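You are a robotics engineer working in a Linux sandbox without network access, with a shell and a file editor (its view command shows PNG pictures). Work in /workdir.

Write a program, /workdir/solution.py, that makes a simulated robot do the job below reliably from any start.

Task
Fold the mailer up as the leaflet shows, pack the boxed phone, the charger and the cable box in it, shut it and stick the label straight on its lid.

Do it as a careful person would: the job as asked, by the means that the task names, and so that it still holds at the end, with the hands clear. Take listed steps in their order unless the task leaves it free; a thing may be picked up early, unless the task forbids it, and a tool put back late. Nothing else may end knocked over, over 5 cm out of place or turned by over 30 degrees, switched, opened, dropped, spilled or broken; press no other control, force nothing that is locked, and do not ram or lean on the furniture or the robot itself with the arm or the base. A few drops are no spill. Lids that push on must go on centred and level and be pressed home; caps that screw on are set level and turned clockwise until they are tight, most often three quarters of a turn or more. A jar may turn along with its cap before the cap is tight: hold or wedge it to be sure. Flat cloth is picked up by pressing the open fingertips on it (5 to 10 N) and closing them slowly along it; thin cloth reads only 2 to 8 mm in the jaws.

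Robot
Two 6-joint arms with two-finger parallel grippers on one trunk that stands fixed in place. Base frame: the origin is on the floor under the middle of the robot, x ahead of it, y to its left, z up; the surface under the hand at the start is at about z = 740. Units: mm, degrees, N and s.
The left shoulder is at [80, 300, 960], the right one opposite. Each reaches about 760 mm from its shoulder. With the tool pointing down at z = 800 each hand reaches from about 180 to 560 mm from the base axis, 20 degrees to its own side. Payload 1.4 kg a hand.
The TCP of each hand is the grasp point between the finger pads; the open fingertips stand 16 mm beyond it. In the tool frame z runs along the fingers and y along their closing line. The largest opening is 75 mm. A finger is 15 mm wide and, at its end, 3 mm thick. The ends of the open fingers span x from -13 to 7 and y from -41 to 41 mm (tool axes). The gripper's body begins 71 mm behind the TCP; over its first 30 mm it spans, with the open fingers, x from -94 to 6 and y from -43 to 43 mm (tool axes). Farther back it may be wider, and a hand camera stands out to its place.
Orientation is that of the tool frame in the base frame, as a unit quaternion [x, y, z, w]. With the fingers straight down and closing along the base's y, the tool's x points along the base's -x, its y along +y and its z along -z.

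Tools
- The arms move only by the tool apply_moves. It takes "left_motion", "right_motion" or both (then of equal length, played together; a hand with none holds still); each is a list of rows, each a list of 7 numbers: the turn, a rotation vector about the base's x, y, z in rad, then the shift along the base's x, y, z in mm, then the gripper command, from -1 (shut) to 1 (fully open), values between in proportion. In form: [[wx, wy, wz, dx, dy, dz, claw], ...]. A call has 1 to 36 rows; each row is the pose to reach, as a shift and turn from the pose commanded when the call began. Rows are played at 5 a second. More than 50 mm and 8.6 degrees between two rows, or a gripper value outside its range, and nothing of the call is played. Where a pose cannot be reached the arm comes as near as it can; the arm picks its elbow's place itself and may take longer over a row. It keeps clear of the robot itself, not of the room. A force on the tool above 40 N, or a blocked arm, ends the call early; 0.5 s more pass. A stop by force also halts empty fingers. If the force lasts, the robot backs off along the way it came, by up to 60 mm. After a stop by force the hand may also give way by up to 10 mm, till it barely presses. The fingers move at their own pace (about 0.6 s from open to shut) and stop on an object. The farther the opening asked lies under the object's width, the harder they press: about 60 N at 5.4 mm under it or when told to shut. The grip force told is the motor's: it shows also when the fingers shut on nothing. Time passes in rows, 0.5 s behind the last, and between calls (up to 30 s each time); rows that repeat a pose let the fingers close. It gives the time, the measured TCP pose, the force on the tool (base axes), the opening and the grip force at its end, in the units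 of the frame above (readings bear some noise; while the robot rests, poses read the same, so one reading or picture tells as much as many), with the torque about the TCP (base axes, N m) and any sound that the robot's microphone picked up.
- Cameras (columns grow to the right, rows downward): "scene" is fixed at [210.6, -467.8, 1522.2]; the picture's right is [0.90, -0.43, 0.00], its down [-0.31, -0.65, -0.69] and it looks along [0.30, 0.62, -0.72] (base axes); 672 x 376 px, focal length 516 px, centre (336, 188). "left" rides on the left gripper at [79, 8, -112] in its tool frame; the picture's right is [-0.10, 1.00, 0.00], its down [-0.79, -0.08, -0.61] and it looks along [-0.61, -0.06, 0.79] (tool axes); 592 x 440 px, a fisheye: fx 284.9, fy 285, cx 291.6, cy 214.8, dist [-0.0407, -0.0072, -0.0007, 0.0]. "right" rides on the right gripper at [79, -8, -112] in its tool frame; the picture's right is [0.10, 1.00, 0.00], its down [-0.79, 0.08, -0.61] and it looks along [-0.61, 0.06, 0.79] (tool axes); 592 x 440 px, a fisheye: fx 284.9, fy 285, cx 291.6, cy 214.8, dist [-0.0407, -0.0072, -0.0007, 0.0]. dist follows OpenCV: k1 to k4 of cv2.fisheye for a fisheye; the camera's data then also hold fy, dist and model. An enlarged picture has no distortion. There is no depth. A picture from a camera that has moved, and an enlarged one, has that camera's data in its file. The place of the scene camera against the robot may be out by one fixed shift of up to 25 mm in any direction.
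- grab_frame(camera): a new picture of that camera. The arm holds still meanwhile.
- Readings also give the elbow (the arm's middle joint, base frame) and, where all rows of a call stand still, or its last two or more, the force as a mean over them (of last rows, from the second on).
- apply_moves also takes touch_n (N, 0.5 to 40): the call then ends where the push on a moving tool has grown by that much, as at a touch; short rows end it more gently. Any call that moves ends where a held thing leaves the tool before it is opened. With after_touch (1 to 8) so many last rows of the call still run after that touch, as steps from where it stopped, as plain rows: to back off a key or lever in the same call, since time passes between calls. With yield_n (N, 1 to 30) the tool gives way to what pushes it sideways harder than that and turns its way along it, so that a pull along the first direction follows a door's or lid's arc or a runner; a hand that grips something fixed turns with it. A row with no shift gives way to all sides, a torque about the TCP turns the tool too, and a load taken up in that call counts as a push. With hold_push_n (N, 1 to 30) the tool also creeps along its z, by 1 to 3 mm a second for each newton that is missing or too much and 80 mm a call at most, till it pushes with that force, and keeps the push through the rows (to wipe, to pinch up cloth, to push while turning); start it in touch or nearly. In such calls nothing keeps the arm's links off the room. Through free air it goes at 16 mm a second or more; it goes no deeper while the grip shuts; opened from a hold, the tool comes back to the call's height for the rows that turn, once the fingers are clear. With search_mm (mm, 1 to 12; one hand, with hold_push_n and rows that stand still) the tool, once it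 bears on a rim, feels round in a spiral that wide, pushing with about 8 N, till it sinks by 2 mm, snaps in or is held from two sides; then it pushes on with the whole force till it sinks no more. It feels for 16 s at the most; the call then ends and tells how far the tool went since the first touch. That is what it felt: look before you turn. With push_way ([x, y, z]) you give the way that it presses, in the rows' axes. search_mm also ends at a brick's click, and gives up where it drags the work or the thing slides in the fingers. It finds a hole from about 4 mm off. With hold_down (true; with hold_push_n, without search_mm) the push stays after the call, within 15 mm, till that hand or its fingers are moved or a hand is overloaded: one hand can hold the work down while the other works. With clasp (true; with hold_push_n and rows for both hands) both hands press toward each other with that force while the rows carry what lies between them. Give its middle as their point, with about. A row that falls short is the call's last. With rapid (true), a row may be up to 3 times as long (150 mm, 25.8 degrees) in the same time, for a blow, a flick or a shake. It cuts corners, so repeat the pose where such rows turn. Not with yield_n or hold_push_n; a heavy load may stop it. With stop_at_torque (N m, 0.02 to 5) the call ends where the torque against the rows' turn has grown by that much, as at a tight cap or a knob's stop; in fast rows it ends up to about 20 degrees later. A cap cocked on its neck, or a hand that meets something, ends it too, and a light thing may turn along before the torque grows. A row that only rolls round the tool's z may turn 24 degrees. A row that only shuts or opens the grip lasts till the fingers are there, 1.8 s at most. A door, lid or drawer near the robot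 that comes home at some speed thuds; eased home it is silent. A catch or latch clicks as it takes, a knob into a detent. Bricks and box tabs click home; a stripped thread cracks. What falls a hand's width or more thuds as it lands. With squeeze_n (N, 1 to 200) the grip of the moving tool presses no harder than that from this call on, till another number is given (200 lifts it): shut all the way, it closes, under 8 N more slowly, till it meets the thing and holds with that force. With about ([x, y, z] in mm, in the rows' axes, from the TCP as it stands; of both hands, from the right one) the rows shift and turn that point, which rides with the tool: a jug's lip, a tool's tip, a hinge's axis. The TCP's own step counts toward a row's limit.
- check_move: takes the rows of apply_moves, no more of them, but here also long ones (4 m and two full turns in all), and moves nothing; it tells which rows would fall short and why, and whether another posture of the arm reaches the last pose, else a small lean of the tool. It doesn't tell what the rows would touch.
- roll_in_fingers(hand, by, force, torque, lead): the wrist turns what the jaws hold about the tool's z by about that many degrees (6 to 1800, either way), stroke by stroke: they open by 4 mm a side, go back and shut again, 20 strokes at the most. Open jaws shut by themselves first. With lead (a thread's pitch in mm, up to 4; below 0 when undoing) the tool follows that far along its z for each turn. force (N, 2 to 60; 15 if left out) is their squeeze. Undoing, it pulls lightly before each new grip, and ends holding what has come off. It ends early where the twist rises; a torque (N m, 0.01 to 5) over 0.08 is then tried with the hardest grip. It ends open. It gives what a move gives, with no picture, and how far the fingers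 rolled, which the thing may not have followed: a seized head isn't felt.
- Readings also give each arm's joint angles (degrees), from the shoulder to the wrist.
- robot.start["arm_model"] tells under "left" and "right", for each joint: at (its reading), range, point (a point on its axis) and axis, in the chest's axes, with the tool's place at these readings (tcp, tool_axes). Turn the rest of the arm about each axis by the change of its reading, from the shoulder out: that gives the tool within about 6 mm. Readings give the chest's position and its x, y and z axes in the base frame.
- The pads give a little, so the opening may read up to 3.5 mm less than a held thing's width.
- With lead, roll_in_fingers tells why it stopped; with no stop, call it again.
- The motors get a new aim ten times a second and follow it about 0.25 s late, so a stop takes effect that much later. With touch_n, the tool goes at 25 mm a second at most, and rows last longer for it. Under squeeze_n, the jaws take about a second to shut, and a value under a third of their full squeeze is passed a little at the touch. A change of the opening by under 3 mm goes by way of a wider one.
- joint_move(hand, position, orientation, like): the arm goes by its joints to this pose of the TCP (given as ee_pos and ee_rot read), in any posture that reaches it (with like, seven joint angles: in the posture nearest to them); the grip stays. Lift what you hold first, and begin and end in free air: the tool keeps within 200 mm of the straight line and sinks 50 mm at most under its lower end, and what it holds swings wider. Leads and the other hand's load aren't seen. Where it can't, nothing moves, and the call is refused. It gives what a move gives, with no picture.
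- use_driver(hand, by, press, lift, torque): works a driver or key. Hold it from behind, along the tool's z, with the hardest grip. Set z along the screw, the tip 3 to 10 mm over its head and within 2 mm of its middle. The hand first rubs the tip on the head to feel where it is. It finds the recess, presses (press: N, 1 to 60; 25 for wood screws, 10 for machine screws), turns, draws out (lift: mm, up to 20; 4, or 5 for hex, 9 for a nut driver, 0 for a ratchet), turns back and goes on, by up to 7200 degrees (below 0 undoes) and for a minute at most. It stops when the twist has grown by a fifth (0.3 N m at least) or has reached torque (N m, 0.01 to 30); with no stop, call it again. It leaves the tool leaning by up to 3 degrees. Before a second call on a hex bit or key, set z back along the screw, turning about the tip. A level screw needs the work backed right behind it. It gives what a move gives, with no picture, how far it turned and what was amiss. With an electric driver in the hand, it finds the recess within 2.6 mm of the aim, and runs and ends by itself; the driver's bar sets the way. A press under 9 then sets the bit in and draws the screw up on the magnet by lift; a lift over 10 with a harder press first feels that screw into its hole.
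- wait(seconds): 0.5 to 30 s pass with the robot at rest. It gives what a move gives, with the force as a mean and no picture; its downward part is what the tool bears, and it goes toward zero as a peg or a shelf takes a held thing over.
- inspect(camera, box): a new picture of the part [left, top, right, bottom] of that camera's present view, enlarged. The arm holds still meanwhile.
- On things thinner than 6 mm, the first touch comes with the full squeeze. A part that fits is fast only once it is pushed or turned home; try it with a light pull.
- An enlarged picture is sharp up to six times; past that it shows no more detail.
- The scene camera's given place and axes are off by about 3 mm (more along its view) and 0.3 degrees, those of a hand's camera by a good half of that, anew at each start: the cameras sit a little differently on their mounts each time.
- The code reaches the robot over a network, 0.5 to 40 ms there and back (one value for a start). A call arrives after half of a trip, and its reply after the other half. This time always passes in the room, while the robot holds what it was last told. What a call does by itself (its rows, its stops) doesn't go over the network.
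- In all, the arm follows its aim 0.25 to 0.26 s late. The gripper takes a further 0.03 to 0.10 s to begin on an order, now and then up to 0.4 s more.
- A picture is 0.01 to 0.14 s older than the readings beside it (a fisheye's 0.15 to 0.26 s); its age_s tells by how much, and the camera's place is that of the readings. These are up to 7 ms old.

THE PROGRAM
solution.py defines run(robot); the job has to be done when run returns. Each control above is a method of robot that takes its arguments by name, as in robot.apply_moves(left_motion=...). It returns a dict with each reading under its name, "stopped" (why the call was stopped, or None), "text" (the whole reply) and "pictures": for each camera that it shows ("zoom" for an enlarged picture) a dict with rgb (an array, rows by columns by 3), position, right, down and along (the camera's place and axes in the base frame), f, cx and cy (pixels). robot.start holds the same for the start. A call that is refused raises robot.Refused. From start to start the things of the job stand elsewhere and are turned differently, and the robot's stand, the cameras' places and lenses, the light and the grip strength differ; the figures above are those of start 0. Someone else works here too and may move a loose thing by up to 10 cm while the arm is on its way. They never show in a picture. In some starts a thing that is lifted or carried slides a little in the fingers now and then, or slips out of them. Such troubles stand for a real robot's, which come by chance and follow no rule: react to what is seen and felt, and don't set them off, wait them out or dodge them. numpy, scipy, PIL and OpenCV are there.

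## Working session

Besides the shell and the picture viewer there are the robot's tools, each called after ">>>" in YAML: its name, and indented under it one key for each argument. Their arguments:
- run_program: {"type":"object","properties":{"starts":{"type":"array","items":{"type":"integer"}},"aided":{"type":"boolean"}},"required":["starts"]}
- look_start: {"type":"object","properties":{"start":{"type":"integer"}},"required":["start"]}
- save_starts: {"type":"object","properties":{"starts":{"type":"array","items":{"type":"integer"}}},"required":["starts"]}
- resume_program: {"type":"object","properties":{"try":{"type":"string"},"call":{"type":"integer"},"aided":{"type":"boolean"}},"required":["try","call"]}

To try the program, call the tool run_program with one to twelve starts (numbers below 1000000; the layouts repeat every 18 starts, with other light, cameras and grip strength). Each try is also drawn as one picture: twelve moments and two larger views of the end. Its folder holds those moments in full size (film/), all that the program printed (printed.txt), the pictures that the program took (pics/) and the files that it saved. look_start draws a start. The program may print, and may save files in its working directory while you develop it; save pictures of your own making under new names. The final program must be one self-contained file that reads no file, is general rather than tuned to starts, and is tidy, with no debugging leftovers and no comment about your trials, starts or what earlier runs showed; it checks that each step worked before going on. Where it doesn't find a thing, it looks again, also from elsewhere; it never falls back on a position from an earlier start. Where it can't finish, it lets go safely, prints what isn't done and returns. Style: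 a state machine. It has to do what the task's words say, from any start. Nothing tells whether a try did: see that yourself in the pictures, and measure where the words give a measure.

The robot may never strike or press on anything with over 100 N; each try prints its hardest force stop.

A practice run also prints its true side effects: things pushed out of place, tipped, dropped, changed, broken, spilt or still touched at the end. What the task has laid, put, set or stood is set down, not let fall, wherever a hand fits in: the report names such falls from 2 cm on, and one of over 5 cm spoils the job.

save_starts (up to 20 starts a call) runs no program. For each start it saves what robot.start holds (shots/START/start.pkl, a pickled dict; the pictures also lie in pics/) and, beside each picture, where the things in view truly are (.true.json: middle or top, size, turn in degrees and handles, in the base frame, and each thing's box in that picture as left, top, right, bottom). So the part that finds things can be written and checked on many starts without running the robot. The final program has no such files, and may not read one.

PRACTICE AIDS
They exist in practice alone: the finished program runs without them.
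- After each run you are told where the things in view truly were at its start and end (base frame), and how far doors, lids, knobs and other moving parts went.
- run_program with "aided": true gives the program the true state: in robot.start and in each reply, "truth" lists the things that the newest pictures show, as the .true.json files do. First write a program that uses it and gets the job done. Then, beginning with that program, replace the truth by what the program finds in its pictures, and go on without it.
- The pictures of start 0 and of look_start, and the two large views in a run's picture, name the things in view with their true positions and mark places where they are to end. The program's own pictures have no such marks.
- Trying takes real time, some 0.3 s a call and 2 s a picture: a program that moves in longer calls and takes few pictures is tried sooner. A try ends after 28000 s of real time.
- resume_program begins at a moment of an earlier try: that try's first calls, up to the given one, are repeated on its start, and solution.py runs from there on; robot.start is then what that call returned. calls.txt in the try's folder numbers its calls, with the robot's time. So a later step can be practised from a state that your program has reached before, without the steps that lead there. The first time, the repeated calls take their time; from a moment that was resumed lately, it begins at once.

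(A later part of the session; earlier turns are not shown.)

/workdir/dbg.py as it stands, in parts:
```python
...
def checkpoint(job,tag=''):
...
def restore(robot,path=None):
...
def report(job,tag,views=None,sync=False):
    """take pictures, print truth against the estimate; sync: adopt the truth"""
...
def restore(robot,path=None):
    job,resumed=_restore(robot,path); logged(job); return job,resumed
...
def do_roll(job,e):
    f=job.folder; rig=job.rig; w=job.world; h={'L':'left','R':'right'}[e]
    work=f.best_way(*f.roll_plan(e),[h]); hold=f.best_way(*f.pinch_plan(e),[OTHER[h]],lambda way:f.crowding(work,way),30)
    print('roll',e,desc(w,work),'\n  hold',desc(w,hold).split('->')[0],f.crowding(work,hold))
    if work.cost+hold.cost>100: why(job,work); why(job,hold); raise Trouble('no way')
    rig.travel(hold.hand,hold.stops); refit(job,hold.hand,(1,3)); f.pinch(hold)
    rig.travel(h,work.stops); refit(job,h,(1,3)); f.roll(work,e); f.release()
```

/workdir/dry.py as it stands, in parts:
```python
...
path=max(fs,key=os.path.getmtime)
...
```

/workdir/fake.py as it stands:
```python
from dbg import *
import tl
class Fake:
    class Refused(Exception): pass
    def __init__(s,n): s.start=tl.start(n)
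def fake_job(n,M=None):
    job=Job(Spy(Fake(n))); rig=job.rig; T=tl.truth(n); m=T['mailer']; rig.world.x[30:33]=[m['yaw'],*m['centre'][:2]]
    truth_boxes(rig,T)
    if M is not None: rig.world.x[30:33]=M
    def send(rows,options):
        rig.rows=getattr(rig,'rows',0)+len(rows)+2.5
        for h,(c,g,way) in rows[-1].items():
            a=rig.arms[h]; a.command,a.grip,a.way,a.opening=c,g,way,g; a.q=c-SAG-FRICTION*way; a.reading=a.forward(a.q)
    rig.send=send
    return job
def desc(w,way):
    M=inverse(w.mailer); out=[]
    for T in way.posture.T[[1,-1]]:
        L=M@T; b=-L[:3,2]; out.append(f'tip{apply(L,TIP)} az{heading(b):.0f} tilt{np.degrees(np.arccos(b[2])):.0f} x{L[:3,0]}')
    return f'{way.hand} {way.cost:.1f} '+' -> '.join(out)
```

```bash
cd /workdir && cat dbg.py && cat solution.py && cat dry.py && cat lg.sh
```

```text
from core import *
import core, pickle, json, os, glob, time
np.set_printoptions(precision=1,suppress=True,linewidth=170)
TN={'front wall':'front','back wall':'back','lid':'lid','tuck flap':'flap'}
for n,e in (('right','R'),('left','L')):
    TN.update({f'{n} front ear':'front ear'+e,f'{n} back ear':'back ear'+e,f'{n} lid wing':'wing'+e,f'{n} outer wall':'outer'+e,f'{n} wall top':'top'+e,f'{n} inner wall':'inner'+e})
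def draw(pic,frames,scale=1):
    im=cv2.resize(pic['rgb'][...,::-1],None,fx=scale,fy=scale,interpolation=cv2.INTER_CUBIC)
    _,Q,X,kind=visible_edges(frames,pic['position'])
    for p,k in zip(project(Q,pic),kind):
        if np.abs(p).max()<2000: cv2.circle(im,(int((p[0]+.5)*scale*4-2),int((p[1]+.5)*scale*4-2)),3,[(0,0,255),(0,255,0),(255,0,0)][k],-1,cv2.LINE_AA,2)
    return im
class Spy:
    """wraps robot: keeps the newest truth, counts calls"""
    def __init__(s,robot,n=0,start=None):
        s.r=robot; s.start=start or robot.start; s.Refused=robot.Refused; s.truth={}; s.fresh={}; s.n=n; s.note(robot.start); s.last=robot.start
    def note(s,r):
        t=r.get('truth')
        if t is None: return
        if isinstance(t,dict): t=t['things']
        s.fresh={x['name']:x for x in t}; s.truth.update(s.fresh)
    def __getattr__(s,k):
        f=getattr(s.r,k)
        def g(**kw):
            r=f(**kw); s.n+=1; s.note(r)
            if 'clock' in r: s.last=r
            if r.get('stopped'): print('STOPPED',s.n,r['stopped'])
            ex=[l for l in r['text'].splitlines() if not l.startswith(('left_','right_','left joints','right joints','chest','clock','taken','stops so far','stopped in')) and 'times; it has' not in l]
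            if ex and k in('apply_moves','wait'): print('TEXT',s.n,ex)
            return r
        return g
    def angles(s,fresh=True): return {TN[n[7:]]:round(t['now']) for n,t in (s.fresh if fresh else s.truth).items() if n[7:] in TN}
    def mailer(s):
        m=s.truth['mailer']; return [int(x) for x in (*m['centre'],m['yaw'],m['tilt'])]
def tip(rig,h): return apply(inverse(rig.world.mailer),apply(rig.world.tool(h),TIP))
def lean(az,tilt,roll=0): return yaw_turn(az)@turn([0,-tilt,0])@yaw_turn(roll)@DOWN
def short(A): return ' '.join(f"{k.replace('front ear','fe').replace('back ear','be')}={v:.0f}" for k,v in A.items() if abs(v)>1.5)
SKIP=('shapes','send','line','log','robot','rig','world','arms','eyes','folder','holding_way')
def parts(job): return {'job':job,'rig':job.rig,'world':job.rig.world,**job.rig.arms,**{k:v for k,v in vars(job).items() if k in('eyes','folder','packer')}}
def checkpoint(job,tag=''):
    r=job.rig.robot; os.makedirs('/workdir/ck',exist_ok=True)
    rep=job.rig.robot.wait(seconds=0.5); job.rig.take(rep)
    def ok(v):
        try: pickle.dumps(v); return True
        except Exception: return False
    st={n:{k:v for k,v in vars(o).items() if k not in SKIP and ok(v)} for n,o in parts(job).items()}
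    key=np.array([rep['clock'],*rep['left_ee_pos'],*rep['right_ee_pos']])
    start={k:v for k,v in r.start.items() if k!='pictures'}; start['pictures']={c:{**p,'rgb':p['rgb'] if c=='scene' else None} for c,p in r.start['pictures'].items()}
    pickle.dump((st,r.n,r.truth,start),open('/workdir/ck/'+'_'.join(f'{x:.2f}' for x in key)+'.pkl','wb')); print(f'== CK {tag} call {r.n} t={rep["clock"]:.0f} cpu={time.process_time():.0f}')
def restore(robot,path=None):
    s=robot.start
    if path is None:
        if s['clock']<0.01: return Job(Spy(robot)),False
        key=np.array([s['clock'],*s['left_ee_pos'],*s['right_ee_pos']])
        fs=glob.glob('/workdir/ck/*.pkl'); d=[np.abs(np.array([float(x) for x in os.path.basename(f)[:-4].split('_')])-key).sum() for f in fs]
        path=fs[int(np.argmin(d))]
        if min(d)>2: print('restore mismatch',min(d))
    st,n,truth,start=pickle.load(open(path,'rb'))
    spy=Spy(robot,n,start); spy.truth={**truth,**spy.truth}; job=Job(spy)
    for name,o in parts(job).items(): vars(o).update(st.get(name,{}))
    return job,True
def truth_boxes(rig,T=None):
    T=T or rig.robot.truth
    for n,k in (('boxed phone','phone'),('charger','charger'),('cable box','cable')):
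        t=T[n]; rig.boxes[k]=pose(t['centre'],yaw_turn(t['yaw'])),vec(*t['size'])/2
    t=T['label']; L=pose([*t['centre'][:2],740+40],yaw_turn(t['yaw']))
    rig.boxes['feeder']=L@pose((0,29,0)),vec(60,71,40)
    far=card_cloud(panel_frames(rig.world.mailer,{}))[:,0].max()
    rig.boxes['leaflet']=pose(vec(far+25,0,740),turn([0,-50,0]))@pose((200,0,-10)),vec(200,300,10)
def calibrate(job):
    rig=job.rig; robot=rig.robot; w=rig.world
    m=robot.truth['mailer']; w.x[30:33]=[m['yaw'],*m['centre'][:2]]
    vs=[rig.view(c,robot.start['pictures'][c]) for c in ('left','right','scene')]
    for v in vs: w.aim(v,8 if v.camera!='scene' else 2)
    v=vs[2]; w.x[27:30]=cross(np.radians(v.rest[:3]),w.mailer[:3,3]-v.raw['position']); v.rest[:]=0
    f,s=w.fit(vs,(12,8,5,3,2,2))
    c=apply(w.mailer,(0,30,0))*[1,1,0]+[10,0,0]
    for tilt,roll,p in ((25,50,(0,120,860)),(20,-40,(-40,110,850)),(30,0,(20,90,840))):
        rig.move(200,**{h:[Stop(pose(c+vec(*p)*[1,SIDE[h],1],lean(-35*SIDE[h],tilt,roll*SIDE[h])),0)] for h in HANDS})
        vs=[rig.view(c) for c in HANDS]
        for v in vs: w.aim(v,3)
        f,s=w.fit(vs)
    print('cal',f.sum(),s.sum(),w.x[30:34],robot.mailer())
    truth_boxes(rig)
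NV=[0]
def report(job,tag,views=None,sync=False):
    """take pictures, print truth against the estimate; sync: adopt the truth"""
    rig=job.rig; r=rig.robot; w=rig.world; A={}; vs=[]
    for c in views or ('scene',):
        vs.append(rig.close_up(apply(w.mailer,(0,30,50)),150) if c=='scene' else rig.view(c)); A.update(r.angles())
    print(f'{tag} #{r.n} true: {short(A)} {r.mailer()} L{tip(rig,"left")} R{tip(rig,"right")}')
    for v in vs: v.maps=v.colour=None
    NV[0]+=1; pickle.dump((w.x.copy(),w.P.copy(),vs,r.angles(False),A,r.mailer(),r.start['arm_model']),open(f'look_{r.n:03d}.pkl','wb'))
    if sync:
        for k,v in A.items(): w.expect(k,v,1)
        m=r.mailer()
        if abs(m[0]-w.x[31])>5 or abs(m[1]-w.x[32])>5 or abs(wrap(m[3]-w.x[30]))>2: print('  mailer moved',w.x[30:33])
    return A
Stop.torque=np.zeros(3)
def logged(job):
    """one line per move into log.txt"""
    rig=job.rig; r=rig.robot; w=rig.world; out=open('log.txt','w',buffering=1)
    def line(hands):
        M=inverse(w.mailer); fr=sys._getframe(2); names=[]
        while fr and fr.f_code.co_name!='run':
            if fr.f_code.co_name not in('send','play','follow','go','move','take'): names.append(fr.f_code.co_name)
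            fr=fr.f_back
        s=f'{r.n} t{r.last.get("clock",0):.0f} {"<".join(names[:2])}'
        for h in HANDS:
            a=rig.arms[h]; g=rig.goal[h]
            if h in hands or (g is not None and g.load.any()):
                t=tip(rig,h); e=t-apply(M,apply(g.T,TIP)) if g is not None else vec(0,0,0)
                s+=f' {h[0].upper()}{t} e{e} felt{(M[:3,:3]@rig.felt(h)).round().astype(int)} F{np.linalg.norm(a.force):.0f}'
                if a.opening>0.3: s+=f' o{a.opening:.1f}/{r.last.get(h+"_gripper_force",0):.0f}'
        out.write(' '.join((s+f' | {short(r.angles())} m{r.mailer()[:2]}{r.mailer()[3:]}').split()).replace('[ ','[')+'\n')
    real=rig.send
    def send(rows,options):
        try: real(rows,options)
        finally: line(rows[0])
    rig.send=send; rig.log=lambda *a:out.write(' '.join(map(str,a))+'\n'); rig.line=lambda:line(())
import sys
_restore=restore
def restore(robot,path=None):
    job,resumed=_restore(robot,path); logged(job); return job,resumed
def snap(w,v,tag):
    if v is not None: cv2.imwrite(f'fit_{tag}.png',draw(w.pic(v),w.frames(),2))
def desc(w,way):
    M=inverse(w.mailer); out=[]
    for T in way.posture.T[[1,-1]]:
        L=M@T; b=-L[:3,2]; out.append(f'tip{apply(L,TIP).round()} az{heading(b):.0f} tilt{np.degrees(np.arccos(b[2])):.0f} x{L[:3,0]}')
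    return ' '.join((f'{way.hand} {way.cost:.1f} '+' -> '.join(out)).split())
def refit(job,hand,loose=(2,6)):
    w=job.world; m=job.rig.robot.mailer()
    if np.hypot(m[0]-w.x[31],m[1]-w.x[32])>12: print('  SYNC mailer',m,w.x[30:33]); w.x[30:33]=m[3],m[0],m[1]
    w.loosen(*loose); v=job.rig.view(hand); w.fit([v]); snap(w,v,job.rig.robot.n)
    if v is not None: job.rig.log('fit',w.x[30:34],short(w.angles),'| true',short(job.rig.robot.angles()))
def do_push(job,name,plans,sec,keep=False,hands=HANDS):
    f=job.folder; rig=job.rig; w=job.world
    c,work,hold=min((f.two_handed(*f.push_plan(name,*p),hands) for p in plans),key=lambda r:r[0])
    if c>=100:
        for p in plans:
            for h in hands: why(job,f.best_way(*f.push_plan(name,*p),[h]))
        raise Trouble('no way')
    print(name,round(c,1),desc(w,work),'\n  hold',desc(w,hold).split('->')[1])
    f.hold(hold); rig.travel(work.hand,work.stops); refit(job,work.hand,(1,3)); f.push(work,name,sec)
    if not keep: f.release()
    return work
def why(job,way):
    rig=job.rig; w=job.world; P=way.posture; a=rig.arms[way.hand]; q=P.q-w.offset(way.hand)
    print('   ',desc(w,way)); print('    margin',a.margin(q).round(),'worst q',q[np.argmin(a.margin(q))].round(),'table',P.from_table(w.table).min().round(),{n:int(P.from_box(*b).min()) for n,b in rig.boxes.items() if P.from_box(*b).min()<25})
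    out=[]
    for k,s in enumerate(way.stops):
        g={n:P.from_cloud(apply(w.frames(**s.shape)[n],CARD_POINTS[n]),slice(k,k+1))[0] for n in NAMES if n not in s.touch}; n=min(g,key=g.get); out.append(f'{n}:{g[n]:.0f}')
    print('    card',*out)

def do_roll(job,e):
    f=job.folder; rig=job.rig; w=job.world; h={'L':'left','R':'right'}[e]
    work=f.best_way(*f.roll_plan(e),[h]); hold=f.best_way(*f.pinch_plan(e),[OTHER[h]],lambda way:f.crowding(work,way),30)
    print('roll',e,desc(w,work),'\n  hold',desc(w,hold).split('->')[0],f.crowding(work,hold))
    if work.cost+hold.cost>100: why(job,work); why(job,hold); raise Trouble('no way')
    rig.travel(hold.hand,hold.stops); refit(job,hold.hand,(1,3)); f.pinch(hold)
    rig.travel(h,work.stops); refit(job,h,(1,3)); f.roll(work,e); f.release()
import sys; sys.path.insert(0,'/workdir')
from dbg import *
def run(robot):
    job,resumed=restore(robot); rig=job.rig; w=rig.world; f=job.folder; robot=rig.robot
    c,way,hold=f.two_handed(*f.crimp_plan(146),held=5); print(c,desc(w,way),'\n',desc(w,hold))
    f.hold(hold); rig.travel(way.hand,way.stops); refit(job,way.hand); f.crimp(way,8); f.release()
    report(job,'crimp',('scene',way.hand),sync=True); refit(job,way.hand)
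    checkpoint(job,'back')
    do_push(job,'front',[('front',((50,-116.3),(35,-116.3)),147,15)],8,hands=['left'])
    report(job,'front',sync=True); checkpoint(job,'walls')
    if min(w.angles['front'],w.angles['back'])<75: return
    for s,e,h in ((1,'R','right'),(-1,'L','left')):
      for wall,t in (('back',1),('front',-1)):
        n=wall+' ear'+e
        do_push(job,n,[(n,((146.3*s,72),(146.3*s,90)),148,16,None,None,8) if t>0 else (n,((128*s,-108),(138*s,-108)),148,22,None,None,8)],6,hands=[h])
        report(job,n,sync=True)
    checkpoint(job,'ears')
    do_roll(job,'L'); report(job,'roll',('scene','left'),sync=True); print(rig.heard)
    checkpoint(job,'left')
"""dry run of solution.py from a checkpoint, kinematics only:  python dry.py RUN CALL"""
import sys,re,collections
from fake import *
import dbg
run,call=sys.argv[1],int(sys.argv[2])
t=float([l for l in open(f'runs/{run}/calls.txt') if l.split()[0]==str(call)][0].split()[1])
mt=1e12
fs=[f for f in glob.glob('ck/*.pkl') if abs(float(os.path.basename(f).split('_')[0])-t)<0.06 and os.path.getmtime(f)<mt+5]
path=max(fs,key=os.path.getmtime)
class R:
    Refused=Exception; start={'clock':1}
    def __getattr__(s,k): return lambda **kw: {'text':'','stopped':None}
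real=dbg.restore
def restore(robot):
    job,_=real(R(),path); rig=job.rig
    def send(rows,options):
        for h,(c,g,way) in rows[-1].items():
            a=rig.arms[h]; a.command,a.grip,a.way,a.opening,a.squeeze=c,g,way,g,10
            a.q=(a.solve(rig.goal[h].T)-rig.world.offset(h)+LASH*way) if rig.goal[h] else c-SAG-FRICTION*way; a.reading=a.forward(a.q)
        P=[Posture(a,np.array([r[h][0] if h in r else a.command for r in rows]),0) for h,a in rig.arms.items()]; g=P[0].from_arm(P[1]).min()
        if g<12: print('   dry: arms',round(g),[f.name for f in __import__('traceback').extract_stack()[-7:-2]])
    rig.send=send; rig.take=lambda r:None; rig.view=lambda *a,**k:None; rig.close_up=rig.view; rig.settle=lambda *a,**k:0; rig.felt=lambda h:rig.goal[h].press
    rig.world.fit=lambda *a,**k:(np.ones(len(NAMES))*20,np.ones(len(NAMES))*20)
    rig.robot.fresh=collections.defaultdict(lambda:{'now':0},rig.robot.truth); rig.robot.note=lambda r:None
    return job,True
dbg.restore=restore; dbg.checkpoint=lambda *a:None; dbg.report=lambda job,tag,*a,**k:(print(tag),collections.defaultdict(lambda:20))[1]
import runpy; runpy.run_path('solution.py')['run'](None); print('dry ok',time.process_time())
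#!/bin/bash
# lg.sh RUN FROM TO [keys regex] : compact log
python - "$@" <<'P'
import sys,re,glob
f=glob.glob(f'/workdir/runs/{sys.argv[1]}*/log.txt')[0]; a,b=int(sys.argv[2]),int(sys.argv[3]); keys=sys.argv[4] if len(sys.argv)>4 else '.'; n=0
for l in open(f):
    t=l.split()
    if t[0].isdigit(): n=int(t[0])
    if not a<=n<=b or re.search('fly<|land<hold|release<|settle<',l): continue
    if t[0].isdigit():
        head,tail=l.split(' | '); 
        parts=re.split(r' (?=[LR]\[)',head)
        keep=[p for p in parts[1:] if not re.search(r'felt\[[^\]]* -(1[4-9]|2\d)\]|o2\.\d/(5|6)\d',p)] or parts[1:]
        if len(parts)>2 and t[2].startswith(('braced<roll','roll')): keep=[p for p in parts[1:] if not re.search(r'o[12]\.\d/(5|6)\d',p)] or keep
        ang,m=tail.rsplit('m[',1)
        l=' '.join([t[0],t[2].split('<')[0],*[re.sub(r' F\d+','',re.sub(r'-?\d+\.\d*',lambda x:str(round(float(x[0]))),p)) for p in keep],*[x for x in ang.split() if re.match(keys,x)],re.sub(r'[\[\],]+',' ',m).strip()])
    print(l.strip()[:200])
P
```

```bash
cd /workdir && cat src/e_rig.py && cat src/c_room.py
```

```text
# ---------------------------------------------------------------- moving and looking

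class Trouble(Exception):
    """A step did not go as planned."""


class Stop:
    """A pose on a hand's way, with the opening of its fingers and the force and torque (N mm) at their tip.
    shape gives the hinge angles that will have changed by then, touch the panels and things that it may touch."""

    def __init__(self, T, grip=0.0, press=(0, 0, 0), shape=None, touch=(), torque=(0, 0, 0)):
        self.T, self.grip, self.shape, self.touch = T, grip, shape or {}, touch
        self.press, self.torque = vec(*press), vec(*torque)

    @property
    def load(self):
        """What the press and the torque do, in N m, over a radian of turn and a degree's worth of shift."""
        return np.concatenate([self.torque, np.degrees(self.press)]) / 1000


def tip_at(p, R, tip=TIP):
    """Tool pose with orientation R that puts the tool point tip at p."""
    return pose(p - R @ tip, R)


class Rig:
    """Moves the hands to true poses, making up for the joints' offsets and friction, and takes the pictures."""

    def __init__(self, robot):
        self.robot = robot
        self.arms = {hand: Arm(robot.start, hand) for hand in HANDS}
        self.world = World(self.arms)
        self.goal = {hand: None for hand in HANDS}
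        self.heard = ""
        self.carrying = False
        self.busy = set()                                   # hands that hold or press something
        self.boxes = {"crossbar": CROSSBAR}                 # what stands about: its pose and half size
        self.rng = np.random.default_rng(0)

    def here(self, hand):
        return self.goal[hand] or Stop(self.world.tool(hand), self.arms[hand].grip)

    def posture(self, hand, stops=None):
        stops = stops or [Stop(self.world.tool(hand), self.arms[hand].opening)]
        return Posture(self.arms[hand], self.arms[hand].solve(np.array([s.T for s in stops])), [s.grip for s in stops])

    def commanded(self, hand, stops):
        """The postures that the robot is told to take for these stops. It keeps these clear of itself, not the true ones."""
        return Posture(self.arms[hand], np.array([self.aim(hand, stop)[1] for stop in stops]), [stop.grip for stop in stops])

    def aim(self, hand, stop):
        """True joint angles at a stop, and their command: less the offsets, plus what the weight and the press take."""
        arm = self.arms[hand]
        q = arm.solve(stop.T)
        torque = stop.load @ arm.jacobian(q, apply(stop.T, TIP)) if stop.load.any() else 0
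        return q, q - self.world.offset(hand) + SAG + np.degrees(torque / STIFFNESS)

    def rate(self, hand, stops, clouds):
        """Cost of a way for a hand, by its margins to the joints' limits and to all but the other arm; its posture.
        clouds keeps the mailer's shapes from one call to the next."""
        posture = self.posture(hand, stops)
        cost = shortfall(self.arms[hand].margin(posture.q - self.world.offset(hand)), 3, 15)
        cost += PROHIBITIVE * (np.abs(np.diff(posture.q, axis=0)) > 100).any()
        if cost >= PROHIBITIVE:
            return cost + 3 * PROHIBITIVE, posture
        cost += shortfall(posture.from_table(self.world.table), 4, 10)
        for name, box in self.boxes.items():
            clear = [name not in stop.touch for stop in stops]
            if any(clear):
                cost += shortfall(posture.from_box(*box)[clear], 6, 25)
        if cost >= PROHIBITIVE:
            return cost + PROHIBITIVE, posture
        gaps = []
        for k, stop in enumerate(stops):
            key = tuple(sorted(stop.shape.items())), tuple(stop.touch)
            if key not in clouds:
                clouds[key] = card_cloud(self.world.frames(**stop.shape), stop.touch)
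            gaps.append(posture.from_cloud(clouds[key], slice(k, k + 1)))
        return cost + shortfall(gaps, -3, 10), posture

    def make_room(self, hand, stops):
        """Take the other hand aside if it is in the way of these stops, unless it is at work."""
        other = OTHER[hand]
        if other not in self.busy and self.posture(hand, stops).from_arm(self.posture(other)).min() < 25:
            self.park(other)

    def park(self, hand):
        self.fly(hand, Stop(pose((320, 290 * SIDE[hand], 930), DOWN), self.arms[hand].grip))

    def travel(self, hand, stops):
        """Take a hand to the first of its stops, with room for all of them."""
        self.make_room(hand, stops)
        self.fly(hand, stops[0])

    def fly(self, hand, stop, speed=260.0):
        """Take a hand through free air to a stop, round whatever is in the way."""
        arm, other = self.arms[hand], self.posture(OTHER[hand])
        told = Posture(self.arms[OTHER[hand]], self.arms[OTHER[hand]].command, other.opening[0])
        cloud, offset = card_cloud(self.world.frames()), self.world.offset(hand)
        start, goal, opening = arm.solve(self.here(hand).T), arm.solve(stop.T), max(stop.grip, arm.grip)
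        if np.abs(goal - start).max() < 0.2 and stop.grip == arm.grip:
            return

        def room(q):
            posture = Posture(arm, q, opening)
            gaps = [posture.from_box(*box) for box in self.boxes.values()]
            gaps += [posture.from_arm(other), Posture(arm, q - offset, opening).from_arm(told) - 20]
            return np.array([*gaps, posture.from_table(self.world.table, True), posture.from_cloud(cloud)]), posture
        at_ends, ends = room(np.array([start, goal]))

        def between(a, b, step):
            P = Posture(arm, np.array([a, (a + b) / 2, b]), opening).points
            length = np.linalg.norm(np.diff(P, axis=0), axis=-1).sum(0).max()
            return np.linspace(a, b, int(max(length / step, np.abs(b - a).max() / 7)) + 2)[1:]

        def free(a, b):
            q = between(a, b, 14)
            for part in (q[1::4], np.delete(q, np.s_[1::4], 0)):
                if len(part):
                    gaps, posture = room(part)
                    away = np.linalg.norm(posture.T[:, None, :3, 3] - ends.T[:, :3, 3], axis=-1)
                    if (gaps < np.minimum((at_ends[:, None] - 2 + 0.15 * away).min(-1), 22)).any():
                        return False
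            return True
        low, high = np.maximum(arm.low, (-90, -60, 30, -90, 20, -120)) + offset + 4, np.minimum(arm.high, 160) + offset - 4
        path = find_path(start, goal, free, low, high, self.rng)
        if path is None:
            raise Trouble(f"there is no free way for the {hand} hand")
        q = np.concatenate([between(a, b, speed / 5) for a, b in zip([start] + path, path)])
        self.follow({hand: [Stop(T, stop.grip) for T in arm.forward(q)]})
        if arm.checks < 4:
            arm.checks += 1
            arm.command = arm.command + (arm.q + SAG + FRICTION * arm.way - arm.command) / arm.checks

    def densify(self, hand, stops, speed):
        """The stops joined by straight lines of the fingertip, in steps of one row."""
        rows, last = [], self.here(hand)
        for stop in stops:
            A, B = last.T @ pose(TIP), stop.T @ pose(TIP)
            distance, angle = gap(A, B)
            needs = distance * 5 / speed, angle / 7, abs(stop.grip - last.grip) / 20, np.linalg.norm(stop.press - last.press) / 2.6
            count = max(1, int(np.ceil(max(needs) - 0.05)))
            for f in np.arange(1, count + 1) / count:
                rows.append(Stop(blend(A, B, f) @ pose(-TIP), last.grip + (stop.grip - last.grip) * f,
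                                 last.press + (stop.press - last.press) * f, torque=last.torque + (stop.torque - last.torque) * f))
            last = stop
        return rows

    def commands(self, hand, rows):
        """Joint commands for the rows: ahead of the wanted angles by the friction, and by what the press takes."""
        arm, offset = self.arms[hand], self.world.offset(hand)
        way, q, out = arm.way.copy(), self.world.true_joints(hand, arm.q, arm.way), []
        if self.goal[hand] is not None and self.goal[hand].load.any():
            q = arm.solve(self.goal[hand].T)
        turned_at = q.copy()
        for row in rows:
            q, command = self.aim(hand, row)
            if arm.margin(q - offset) < -2:
                raise Trouble(f"the {hand} arm cannot reach {row.T[:3, 3].round()}")
            moving = np.abs(q - turned_at) > 0.12
            way = np.where(moving, np.sign(q - turned_at), way)
            turned_at = np.where(moving, q, turned_at)
            out.append((np.clip(command + (FRICTION + LASH) * way, arm.low + 0.3, arm.high - 0.3), row.grip, way))
        return out

    def move(self, speed=150.0, hold=1, **stops):
        """Take each hand named through its stops, at speed mm a second."""
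        self.follow({hand: self.densify(hand, way, speed) for hand, way in stops.items()}, hold)

    def go(self, hand, stops, speed=100.0, hold=1, **options):
        self.follow({hand: self.densify(hand, stops, speed)}, hold, **options)

    def follow(self, rows, hold=1, **options):
        plans = {hand: self.commands(hand, rows[hand]) for hand in rows}
        for hand in rows:
            self.goal[hand] = rows[hand][-1]
        self.play(plans, hold, **options)

    def give(self, hand):
        """How far the joints give, in degrees, under a newton at the fingertip; how far the tip goes for a degree."""
        arm = self.arms[hand]
        J = arm.jacobian(arm.q, apply(arm.reading, TIP))[3:]
        return np.degrees(np.degrees(J.T) / 1000 / STIFFNESS[:, None]), J

    def felt(self, hand):
        """The force with which the fingertip presses, from how far the joints trail their command."""
        arm, doubt = self.arms[hand], vec(0.15, 0.35, 0.35, 0.25, 0.2, 0.2)
        trail = arm.command - arm.q - SAG - FRICTION * arm.way
        return np.linalg.lstsq(self.give(hand)[0] / doubt[:, None], trail / doubt, rcond=None)[0]

    def force_for(self, hand, shift):
        """The force that moves the fingertip so far."""
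        give, J = self.give(hand)
        return np.linalg.solve(J @ give + 0.3 * np.eye(3), shift)

    def settle(self, hand, tolerance=1.2, tries=4):
        """Creep, joint by joint, until the fingertip is where the last move aimed it. Returns how far off it stays."""
        arm, goal = self.arms[hand], self.goal[hand].T
        for attempt in range(tries + 1):
            now = self.world.tool(hand)
            error = np.concatenate([turn_of(goal[:3, :3] @ now[:3, :3].T), apply(goal, TIP) - apply(now, TIP)])
            if np.linalg.norm(error[3:]) < tolerance or attempt == tries:
                return np.linalg.norm(error[3:])
            weights = vec(0.5, 0.5, 0.5, 1, 1, 1)
            J = arm.jacobian(arm.q, apply(now, TIP)) * weights[:, None]
            best = None
            for flips in itertools.product((1, -1), repeat=6):
                way = np.where(arm.way == 0, 1, arm.way) * flips
                step, miss = nnls(np.vstack([J * way, 0.3 * np.eye(6)]), np.concatenate([error * weights, np.zeros(6)]))
                cost = miss + 0.5 * FRICTION @ (np.array(flips) < 0)
                if best is None or cost < best[0]:
                    best = cost, step * way
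            step = np.where(np.abs(best[1]) > 0.02, best[1], 0)
            way = np.where(step == 0, arm.way, np.sign(step))
            command = np.where(way == arm.way, arm.command, arm.q + SAG + FRICTION * way) + step
            self.play({hand: [(command, arm.grip, way)]}, 1)

    def play(self, plans, hold=1, **options):
        """Send joint commands (angles, opening, way of each joint) as rows of poses, split where a row is too long."""
        length = max(map(len, plans.values())) + hold
        plans = {hand: plan + plan[-1:] * (length - len(plan)) for hand, plan in plans.items()}
        last = {hand: self.arms[hand].command for hand in plans}
        rows = []
        for k in range(length):
            count = 1
            for hand, plan in plans.items():
                distance, angle = gap(self.arms[hand].forward(last[hand]), self.arms[hand].forward(plan[k][0]))
                count = max(count, int(max(distance / 47, angle / 8.1)) + 1)
            for f in np.arange(1, count + 1) / count:
                rows.append({hand: (last[hand] + (plan[k][0] - last[hand]) * f, *plan[k][1:]) for hand, plan in plans.items()})
            last = {hand: plan[k][0] for hand, plan in plans.items()}
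        for first in range(0, len(rows), 36):
            self.send(rows[first:first + 36], options)

    def send(self, rows, options):
        motions = {}
        for hand in rows[0]:
            arm = self.arms[hand]
            start = arm.forward(arm.command)
            motions[hand + "_motion"] = []
            for row in rows:
                T = arm.forward(row[hand][0])
                step = [*np.radians(turn_of(T[:3, :3] @ start[:3, :3].T)), *(T[:3, 3] - start[:3, 3])]
                motions[hand + "_motion"].append([float(x) for x in (*step, np.clip(row[hand][1] / 37.5 - 1, -1, 1))])
        reply = self.robot.apply_moves(**motions, **options)
        self.take(reply)
        missed, goals = [float(mm) for mm in re.findall(r"short by ([\d.]+) mm", reply["text"])], dict(self.goal)
        short = max(missed, default=0) > 15
        for hand, (command, grip, way) in rows[-1].items():
            arm = self.arms[hand]
            arm.command, arm.grip, arm.way, arm.checks = command, grip, way, 0 if missed else arm.checks
            if reply["stopped"] or short:
                arm.command, arm.checks, self.goal[hand] = arm.q + (not reply["stopped"]) * (SAG + FRICTION * way), 0, None
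        if "left the tool" in (reply["stopped"] or "") and not self.carrying:
            left = rows[min(int(re.search(r"row (\d+)", reply["stopped"])[1]), len(rows)) - 1:]
            self.goal = goals
            self.play({hand: [row[hand] for row in left] for hand in rows[0]}, 0, **options)
        elif reply["stopped"] or short:
            raise Trouble(f"the move was stopped: {reply['stopped'] or 'out of reach'}")

    def take(self, reply):
        for hand, arm in self.arms.items():
            before = arm.q
            arm.read(reply)
            if np.abs(arm.q - before).max() > 0.25:
                self.world.drift(hand, np.linalg.norm(arm.q - before))
        self.heard += " ".join(line for line in reply["text"].splitlines() if "sound" in line or "heard" in line)

    def view(self, camera, pic=None):
        """A picture of a camera, with the places of both grippers and arms as that camera's own data have them."""
        pic = pic or self.robot.grab_frame(camera=camera)["pictures"][camera]
        world = self.world
        if camera == "scene":
            D = inverse(twist(world.x[World.SCENE], pic["position"]))
        else:
            D = self.arms[camera].reading @ inverse(world.tool(camera))
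        hands = [(D @ world.tool(hand), self.arms[hand].opening) for hand in HANDS]
        balls = [(apply(D, centre), radius) for hand in HANDS if hand != camera
                 for centre, radius in zip(self.posture(hand).balls[0], BALL_SIZE)]
        if camera == "scene":
            return View(camera, pic, hands, balls)
        arm = self.arms[camera]
        view = View(camera, pic, hands, balls, arm.q.copy(), arm.way.copy())
        if arm.opening < 0.4 and camera not in self.busy and len(world.tip_marks[camera]) < 9:
            world.tip_marks[camera] += [mark for mark in [view.tip_mark(arm.reading)] if mark is not None]
        return view

    def close_up(self, centre, radius):
        """An enlarged picture of the scene camera round a point."""
        pic = self.robot.start["pictures"]["scene"]
        height, width = pic["rgb"].shape[:2]
        half = min(pic["f"] * radius / np.linalg.norm(centre - pic["position"]), height / 2) * vec(width / height, 1)
        middle = np.clip(project(centre, pic)[0], half, vec(width, height) - half)
        reply = self.robot.inspect(camera="scene", box=[int(x) for x in (*(middle - half), *(middle + half))])
        return self.view("scene", reply["pictures"]["zoom"])

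# ---------------------------------------------------------------- keeping clear

DEPTHS = vec(0, 25, 56, 73, 87)                     # along a finger, from its end
HEELS = vec(-5, -28, -57, -94, -94)                 # tool x of its sloping edge there
THICKNESS = vec(1.8, 5.5, 18, 26, 26)
CROSSBAR = pose((0, 0, 861)), vec(156, 460, 35)


def box_distance(P, centre, half):
    d = np.abs(P - centre) - half
    return np.sqrt((np.maximum(d, 0) ** 2).sum(-1)) + np.minimum(d.max(-1), 0)


def gripper_distance(P, opening):
    """Distance of points, given in the tool frame, from the gripper; below 0 within it."""
    x, y, z = P[..., 0], np.abs(P[..., 1]), P[..., 2]
    depth, across = 16 - z, y - opening / 2
    sideways = np.maximum(x - 7, 0.72 * (np.interp(depth, DEPTHS, HEELS) - x))
    outward = np.maximum(-across, 0.95 * (across - np.interp(depth, DEPTHS, THICKNESS)))
    lengthwise = np.maximum(-depth, depth - 87)
    parts = [(sideways, outward, lengthwise), (np.abs(x + 43.5) - 50.5, y - 46, np.abs(z + 84) - 18),
             (np.hypot(x + 44, y) - 31, np.abs(z + 150) - 50, -99), (np.abs(x - 45) - 50, y - 20, np.abs(z + 112) - 16)]
    best = np.inf
    for a, b, c in parts:
        outside = np.sqrt(np.maximum(a, 0) ** 2 + np.maximum(b, 0) ** 2 + np.maximum(c, 0) ** 2)
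        best = np.minimum(best, outside + np.minimum(np.maximum(np.maximum(a, b), c), 0))
    return best


def gripper_points():
    """Points on the gripper, fingertips first, and how far each moves along y for a millimetre of opening."""
    rows = []
    for depth in (0, 20, 38, 56, 73, 87):
        heel, thick = np.interp(depth, DEPTHS, HEELS), np.interp(depth, DEPTHS, THICKNESS)
        rows += [(x, s * thick, 16 - depth, s / 2) for s in (1, -1) for x in np.linspace(heel, 7, 2 + depth // 30)]
    rows += [(x, y, z, 0) for x in (-94, -44, 7) for y in (-46, 0, 46) for z in (-66, -101)]
    rows += [(x, y, z, 0) for x in (35, 65, 95) for y in (-20, 20) for z in (-96, -128)]
    rows = np.array(rows, float)
    return rows[:, :3], np.outer(rows[:, 3], (0, 1, 0))


GRIPPER_AT, GRIPPER_OPENS = gripper_points()
TIPS = 4
# Balls round the arm: the joint that each rides behind, its place from that joint with the arm upright, its radius.
BALLS = [(1, 0, 0, 90, 45), (1, 0, 0, 180, 42), (2, 0, 0, 0, 52), (2, -60, 0, 55, 50), (2, -60, 0, 120, 36),
         (2, -60, 0, 180, 36), (3, 0, 0, 0, 44), (3, -35, 0, 35, 38), (3, 0, 0, 74, 42), (3, -45, 0, 74, 36),
         (3, -75, 0, 74, 36)]
BALL_JOINT, BALL_AT, BALL_SIZE = np.array(BALLS)[:, 0], np.array(BALLS, float)[:, 1:4], vec(*np.array(BALLS)[:, 4], 36)


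def card_points(step=8.0):
    """Points all over each panel, in the middle of the card."""
    points = {}
    for name, panel in PANELS.items():
        poly = panel["poly"]
        grid = np.mgrid[poly[:, 0].min():poly[:, 0].max():step, poly[:, 1].min():poly[:, 1].max():step].reshape(2, -1).T
        rim = [np.linspace(a, b, int(np.linalg.norm(b - a) / 6) + 1, endpoint=False) for a, b in zip(poly, np.roll(poly, -1, 0))]
        P = np.concatenate([grid[inside(poly, grid)], *rim])
        points[name] = np.column_stack([P, np.zeros(len(P))])
    return points


CARD_POINTS = card_points()


def card_cloud(frames, skip=()):
    return np.concatenate([apply(frames[name], CARD_POINTS[name]) for name in NAMES if name not in skip] or [np.zeros((1, 3))])


class Posture:
    """An arm and its gripper at a series of true joint angles."""

    def __init__(self, arm, q, opening):
        self.arm, self.q = arm, np.atleast_2d(q)
        self.opening = np.broadcast_to(np.asarray(opening, float), len(self.q))[:, None]
        self.T, joints, turns = arm.chain(self.q)
        self.points = self.outward(GRIPPER_AT + GRIPPER_OPENS * self.opening[..., None])
        balls = joints[:, BALL_JOINT] + np.einsum("nkij,kj->nki", turns[:, BALL_JOINT], BALL_AT)
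        self.balls = np.concatenate([balls, self.outward(vec(-44, 0, -130)[None, None])], 1)

    def beginning(self, count):
        return Posture(self.arm, self.q[:count], self.opening[:count, 0]) if count else self

    def outward(self, P):
        return P @ self.T[:, :3, :3].transpose(0, 2, 1) + self.T[:, None, :3, 3]

    def distance(self, P, pick=slice(None)):
        """From the gripper, at each pose, to each of the points."""
        return gripper_distance((P - self.T[pick, None, :3, 3]) @ self.T[pick, :3, :3], self.opening[pick])

    def from_box(self, T, half):
        def distance(P):
            return box_distance((P - T[:3, 3]) @ T[:3, :3], 0, half)
        return np.minimum(distance(self.points).min(1), (distance(self.balls) - BALL_SIZE).min(1))

    def from_table(self, z, tips=False):
        return np.minimum(self.points[:, 0 if tips else TIPS:, 2].min(1), (self.balls[..., 2] - BALL_SIZE).min(1)) - z

    def from_cloud(self, P, pick=slice(None)):
        balls = np.linalg.norm(self.balls[pick, 6:, None] - P[::7], axis=-1).min(2) - BALL_SIZE[6:]
        return np.minimum(self.distance(P, pick).min(1), balls.min(1)) - HALF_CARD

    def from_arm(self, other):
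        gaps = (np.linalg.norm(self.balls[:, :, None] - other.balls[:, None], axis=-1) - BALL_SIZE - BALL_SIZE[:, None]).min((1, 2))
        for a, b in ((self, other), (other, self)):
            gaps = np.minimum(gaps, np.minimum(a.distance(b.points).min(1), (a.distance(b.balls) - BALL_SIZE).min(1)))
        return gaps


def shortfall(value, least, good):
    """Cost of a margin: nothing from good on, growing below that, prohibitive under least."""
    value = np.min(value)
    return 4 * (max(good - value, 0) / (good - least)) ** 2 + (PROHIBITIVE + least - value if value < least else 0)


PROHIBITIVE = 100.0


def search(cost, bounds, rng, count, rival=np.inf):
    """Random search within bounds, narrowed round the best finds unless these are far worse than a rival's cost.
    cost(x) gives a cost and a result; the best such pair is returned."""
    low, high = np.array(bounds, float).T
    found = []
    for spread, keep in ((None, 0), (0.18, 6), (0.09, 4), (0.04, 2)):
        if spread is None:
            tried = rng.uniform(low, high, (count, len(low)))
        elif found[0][0] > rival + 2 * PROHIBITIVE:
            break
        else:
            seeds = np.array([x for _, _, x in found[:keep]])
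            tried = seeds[rng.integers(keep, size=count // 2)] + rng.normal(size=(count // 2, len(low))) * spread * (high - low)
        found += [(*cost(x), x) for x in np.clip(tried, low, high)]
        found.sort(key=lambda item: item[0])
    return found[0][:2]


def find_path(start, goal, free, low, high, rng):
    """Joint angles to pass through from start to goal, by two growing trees. free(a, b) tests a straight piece."""
    if free(start, goal):
        return [goal]
    trees = [[(start, None)], [(goal, None)]]
    for attempt in range(600):
        grown, other = trees[attempt % 2], trees[1 - attempt % 2]
        aim = np.clip(start + (goal - start) * rng.uniform() + rng.normal(size=6) * vec(20, 20, 20, 25, 25, 35), low, high)
        near = min(grown, key=lambda node: np.linalg.norm(node[0] - aim))
        aim = near[0] + (aim - near[0]) * min(1, rng.uniform(10, 40) / np.linalg.norm(aim - near[0]))
        if not free(near[0], aim):
            continue
        grown.append((aim, near))
        link = min(other, key=lambda node: np.linalg.norm(node[0] - aim))
        if free(aim, link[0]):
            halves = []
            for node in (grown[-1], link):
                halves.append([])
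                while node:
                    halves[-1].append(node[0])
                    node = node[1]
            first, second = halves[::-1] if attempt % 2 else halves
            path, k = first[::-1] + second, 0
            while k < len(path) - 2:
                if free(path[k], path[k + 2]):
                    del path[k + 1]
                else:
                    k += 1
            return path[1:]
    return None
```

```bash
cd /workdir && cat > solution.py <<'E'
import sys; sys.path.insert(0,'/workdir')
from dbg import *
def run(robot):
    job,resumed=restore(robot); rig=job.rig; w=rig.world; f=job.folder; robot=rig.robot
    report(job,'start',sync=True)
    do_roll(job,'L'); report(job,'roll',('scene','left'),sync=True); print(rig.heard)
    checkpoint(job,'left')
E
python dry.py 054_start10 203
```

```text
start
roll L left 0.0 tip[-190. -8. 30.] az-170 tilt47 x[ 0. -1. -0.2] -> tip[-92. -21. 92.] az-90 tilt11 x[-0. -1. -0.2] 
  hold right 0.2 tip[ 38. -63. 30.] az-16 tilt32 x[ 0.9 0.1 -0.5]  0.0053835122289347245
roll

dry ok 2.237628347
```

>>> resume_program:
  try: "054_start10"
  call: 203
  aided: true

```text
start 10: the program ran to its end; ended at 495 s after 30 calls; force stops 0; side effects: none; picture: runs/066_start10/film.png
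truly, at the start (base frame, mm): mailer middle [359.0, -2.0, 741.0], turned -91.0 degrees; boxed phone middle [293.0, 288.0, 750.0], turned -84.0 degrees; mailer inside top [363.0, -2.0, 743.0], turned -91.0 degrees; charger middle [450.0, 286.0, 753.0], turned 91.0 degrees; cable box middle [505.0, 185.0, 749.0], turned 11.0 degrees; label middle [465.0, -295.0, 815.0], turned -103.0 degrees; mailer right outer wall middle [357.0, -128.0, 741.0], turned to -0.0 degrees (shut 90.0, open 0.0); mailer left inner wall middle [363.0, 190.0, 741.0], turned to 0.0 degrees (shut 90.0, open 0.0); mailer right front ear middle [272.0, -118.0, 741.0], turned to -0.0 degrees (shut 90.0, open 0.0); mailer right wall top middle [357.0, -160.0, 741.0], turned to 0.0 degrees (shut 90.0, open 0.0); mailer left wall top middle [362.0, 157.0, 741.0], turned to 0.0 degrees (shut 90.0, open 0.0); mailer front wall middle [273.0, 0.0, 741.0], turned to 0.0 degrees (shut 90.0, open 0.0); mailer right inner wall middle [356.0, -193.0, 741.0], turned to 0.0 degrees (shut 90.0, open 0.0); mailer left outer wall middle [362.0, 124.0, 741.0], turned to -0.0 degrees (shut 90.0, open 0.0); mailer left front ear middle [276.0, 118.0, 741.0], turned to -0.0 degrees (shut 90.0, open 0.0); mailer right back ear middle [443.0, -121.0, 741.0], turned to 0.0 degrees (shut 90.0, open 0.0)
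truly, at the end (base frame, mm): mailer middle [372.0, -4.0, 741.0], turned -92.0 degrees; boxed phone middle [293.0, 288.0, 750.0], turned -84.0 degrees; mailer inside top [376.0, -4.0, 743.0], turned -92.0 degrees; charger middle [450.0, 286.0, 753.0], turned 91.0 degrees; cable box middle [505.0, 185.0, 749.0], turned 11.0 degrees; label middle [465.0, -295.0, 815.0], turned -103.0 degrees; mailer left inner wall middle [377.0, 106.0, 810.0], turned to 61.4 degrees (shut 90.0, open 0.0); mailer left wall top middle [378.0, 130.0, 791.0], turned to 33.2 degrees (shut 90.0, open 0.0); mailer right front ear middle [331.0, -97.0, 774.0], turned to 87.6 degrees (shut 90.0, open 0.0); mailer left front ear middle [339.0, 89.0, 774.0], turned to 93.1 degrees (shut 90.0, open 0.0); mailer left outer wall middle [377.0, 111.0, 765.0], turned to 50.8 degrees (shut 90.0, open 0.0); mailer left back ear middle [416.0, 88.0, 775.0], turned to 88.4 degrees (shut 90.0, open 0.0); mailer front wall middle [310.0, -2.0, 770.0], turned to 79.9 degrees (shut 90.0, open 0.0); mailer left lid wing middle [480.0, 98.0, 846.0], turned to 0.0 degrees (shut 90.0, open 0.0); mailer right back ear middle [408.0, -98.0, 775.0], turned to 91.2 degrees (shut 90.0, open 0.0); mailer right outer wall middle [367.0, -130.0, 742.0], turned to 0.7 degrees (shut 90.0, open 0.0)
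truly, parts that move: mailer right outer wall turns from 90 (shut) to 0 (open) degrees: -0 at the start, -0 to 12.1 on the way, 0.7 at the end; mailer left inner wall turns from 90 (shut) to 0 (open) degrees: 0 at the start, 0 to 114 on the way, 61.4 at the end; mailer right front ear turns from 90 (shut) to 0 (open) degrees: -0 at the start, -0 to 87.7 on the way, 87.6 at the end; mailer right wall top turns from 90 (shut) to 0 (open) degrees: 0 at the start, -0.1 to 0.1 on the way, 0.1 at the end; mailer left wall top turns from 90 (shut) to 0 (open) degrees: 0 at the start, 0 to 68.1 on the way, 33.2 at the end; mailer front wall turns from 90 (shut) to 0 (open) degrees: 0 at the start, 0 to 89.7 on the way, 79.9 at the end; mailer right inner wall turns from 90 (shut) to 0 (open) degrees: 0 at the start, 0 to 0 on the way, 0 at the end; mailer left outer wall turns from 90 (shut) to 0 (open) degrees: -0 at the start, -0 to 90.6 on the way, 50.8 at the end
start #204 true: front=80 beL=95 feR=88 feL=93 back=77 beR=91 [370, -4, 741, -93, 0] L[-116.9   64.8   54.8] R[ -2.3 -36.   16.7]
  mailer moved [-93.4 370.1  -9.3]
roll L left 0.0 tip[-190. -4. 30.] az-170 tilt46 x[ 0. -1. -0.2] -> tip[-92. -16. 92.] az-90 tilt10 x[-0. -1. -0.2] 
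  hold right 0.2 tip[ 38. -63. 30.] az-16 tilt32 x[ 0.9 0.1 -0.5]  0.0
roll #232 true: innerL=61 topL=33 feR=88 feL=93 outerL=51 beL=88 front=80 beR=91 [372, -4, 741, -92, 0] L[-92.1 -13.7  93.6] R[ 69.5 -55.6  93.5]
  mailer moved [-94.3 368.3  -7.7]

== CK left call 233 t=495 cpu=2
```

```bash
cd /workdir && ./lg.sh 066 203 240 'outerL|topL|innerL|front|beL|feL|back' | cut -c1-170; ls runs/066_start10 runs/066_start10/pics runs/066_start10/film
```

```text
fit [-93.3 367.2  -5.2 738.8] front=80 back=77 lid=-18 flap=2 feR=88 beR=91 feL=93 beL=95 | true beL=95 feR=88 front=80 feL=93 beR=91
207 pinch R[37 -63 30] e[-1 -1 0] felt[0 0 0] o30/0 front=80 beL=95 feL=93 370  -4 -93  0
208 pinch R[34 -51 34] e[-3 6 4] felt[0 -1 0] o2/59 front=87 beL=95 feL=93 377  -2 -92  1
209 pinch R[36 -56 30 ] e[-1 2 0] felt[0 0 -8] o2/59 front=89 beL=95 feL=93 374  -4 -92  0
fit [-94.3 368.3  -7.7 738.6] front=81 back=76 lid=-18 flap=2 feR=88 beR=91 feL=93 beL=95 | true front=89 feR=88 beR=91 back=75 feL=93
212 roll R[52 -57 43] e[6 1 -1] felt[-1 -1 1] o2/59 front=88 back=75 feL=93 371  -14 -92  12
213 roll L[-190 -5 30] e[0 -2 0] felt[0 0 0] front=88 back=75 feL=93 371  -14 -92  12
214 roll R[34 -58 31] e[-2 0 0] felt[0 0 -9] o2/59 innerL=8 front=90 topL=9 outerL=19 feL=93 beL=95 back=74 372  -4 -92  0
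215 braced L[-173 -4 65] e[-1 0 -1] felt[1 0 1] innerL=9 front=90 topL=10 outerL=36 feL=93 beL=95 back=74 372  -4 -92  0
216 braced L[-147 -4 87] e[0 0 -1] felt[0 0 0] innerL=6 front=90 topL=8 outerL=56 feL=93 beL=95 372  -4 -92  0
217 braced L[-122 -2 99] e[0 2 1] felt[1 0 0] innerL=6 front=90 topL=6 outerL=72 feL=93 beL=95 372  -4 -92  0
218 braced L[-97 -3 102] e[1 0 1] felt[1 0 -1] innerL=5 front=90 topL=6 outerL=87 feL=93 beL=95 372  -4 -92  0
219 braced L[-82 -2 100] e[2 1 4] felt[1 0 -2] o10/0 innerL=13 front=90 topL=15 outerL=90 feL=93 beL=95 372  -4 -92  0
220 braced L[-77 -2 87] e[7 1 5 ] felt[0 0 -3] o40/0 innerL=14 topL=40 front=90 outerL=90 feL=93 beL=95 372  -4 -92  0
221 braced L[-78 -2 69] e[9 1 3] felt[-1 0 -2] o62/0 innerL=14 topL=68 front=90 outerL=87 feL=93 beL=96 372  -4 -92  0
222 braced L[-75 -2 57] e[10 1 5] felt[-1 1 -5] o60/0 innerL=36 topL=61 front=90 outerL=90 feL=93 beL=102 back=75 372  -4 -92  0
223 braced L[-78 -3 47] e[1 0 6] felt[1 1 -5] o42/0 topL=49 innerL=68 outerL=90 front=90 feL=94 beL=97 back=75 372  -4 -92  0
224 braced L[-83 -2 41] e[0 2 12] felt[2 1 -8] o30/4 topL=44 innerL=93 outerL=91 feL=96 front=90 beL=94 back=75 372  -4 -92  0
225 braced L[-86 -2 41 ] e[2 2 17 ] felt[2 2 -10] o22/23 topL=38 innerL=108 outerL=90 feL=93 front=90 beL=92 back=75 372  -4 -92  0
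226 braced L[-89 -1 40] e[3 2 18] felt[0 2 -10] o19/49 topL=37 innerL=114 outerL=90 feL=93 front=90 beL=89 back=76 372  -4 -92  0
227 roll L[-89 -1 41] e[3 2 18] felt[0 2 -10] o20/28 topL=38 innerL=112 outerL=89 feL=93 front=90 beL=89 back=76 372  -4 -92  0
228 roll L[-84 1 27] e[8 5 4] felt[-1 0 -1] o36/1 innerL=102 outerL=89 topL=43 feL=93 front=90 beL=89 back=77 372  -4 -92  0
229 roll L[-92 -13 93 ] e[0 4 1] felt[0 0 0] o36/0 front=90 innerL=62 topL=33 feL=93 outerL=51 beL=88 372  -4 -93  0
runs/066_start10:
calls.txt
film
film.png
fit_206.png
fit_211.png
log.txt
look_204.pkl
look_232.pkl
pics
printed.txt
solution.py

runs/066_start10/film:
00_448s.png
01_448s.png
02_448s.png
03_472s.png
04_472s.png
05_472s.png
06_472s.png
07_472s.png
08_472s.png
09_495s.png
10_495s.png
11_495s.png

runs/066_start10/pics:
248_zoom.json
248_zoom.png
250_right.json
250_right.png
255_left.json
255_left.png
276_zoom.json
276_zoom.png
277_left.json
277_left.png
```

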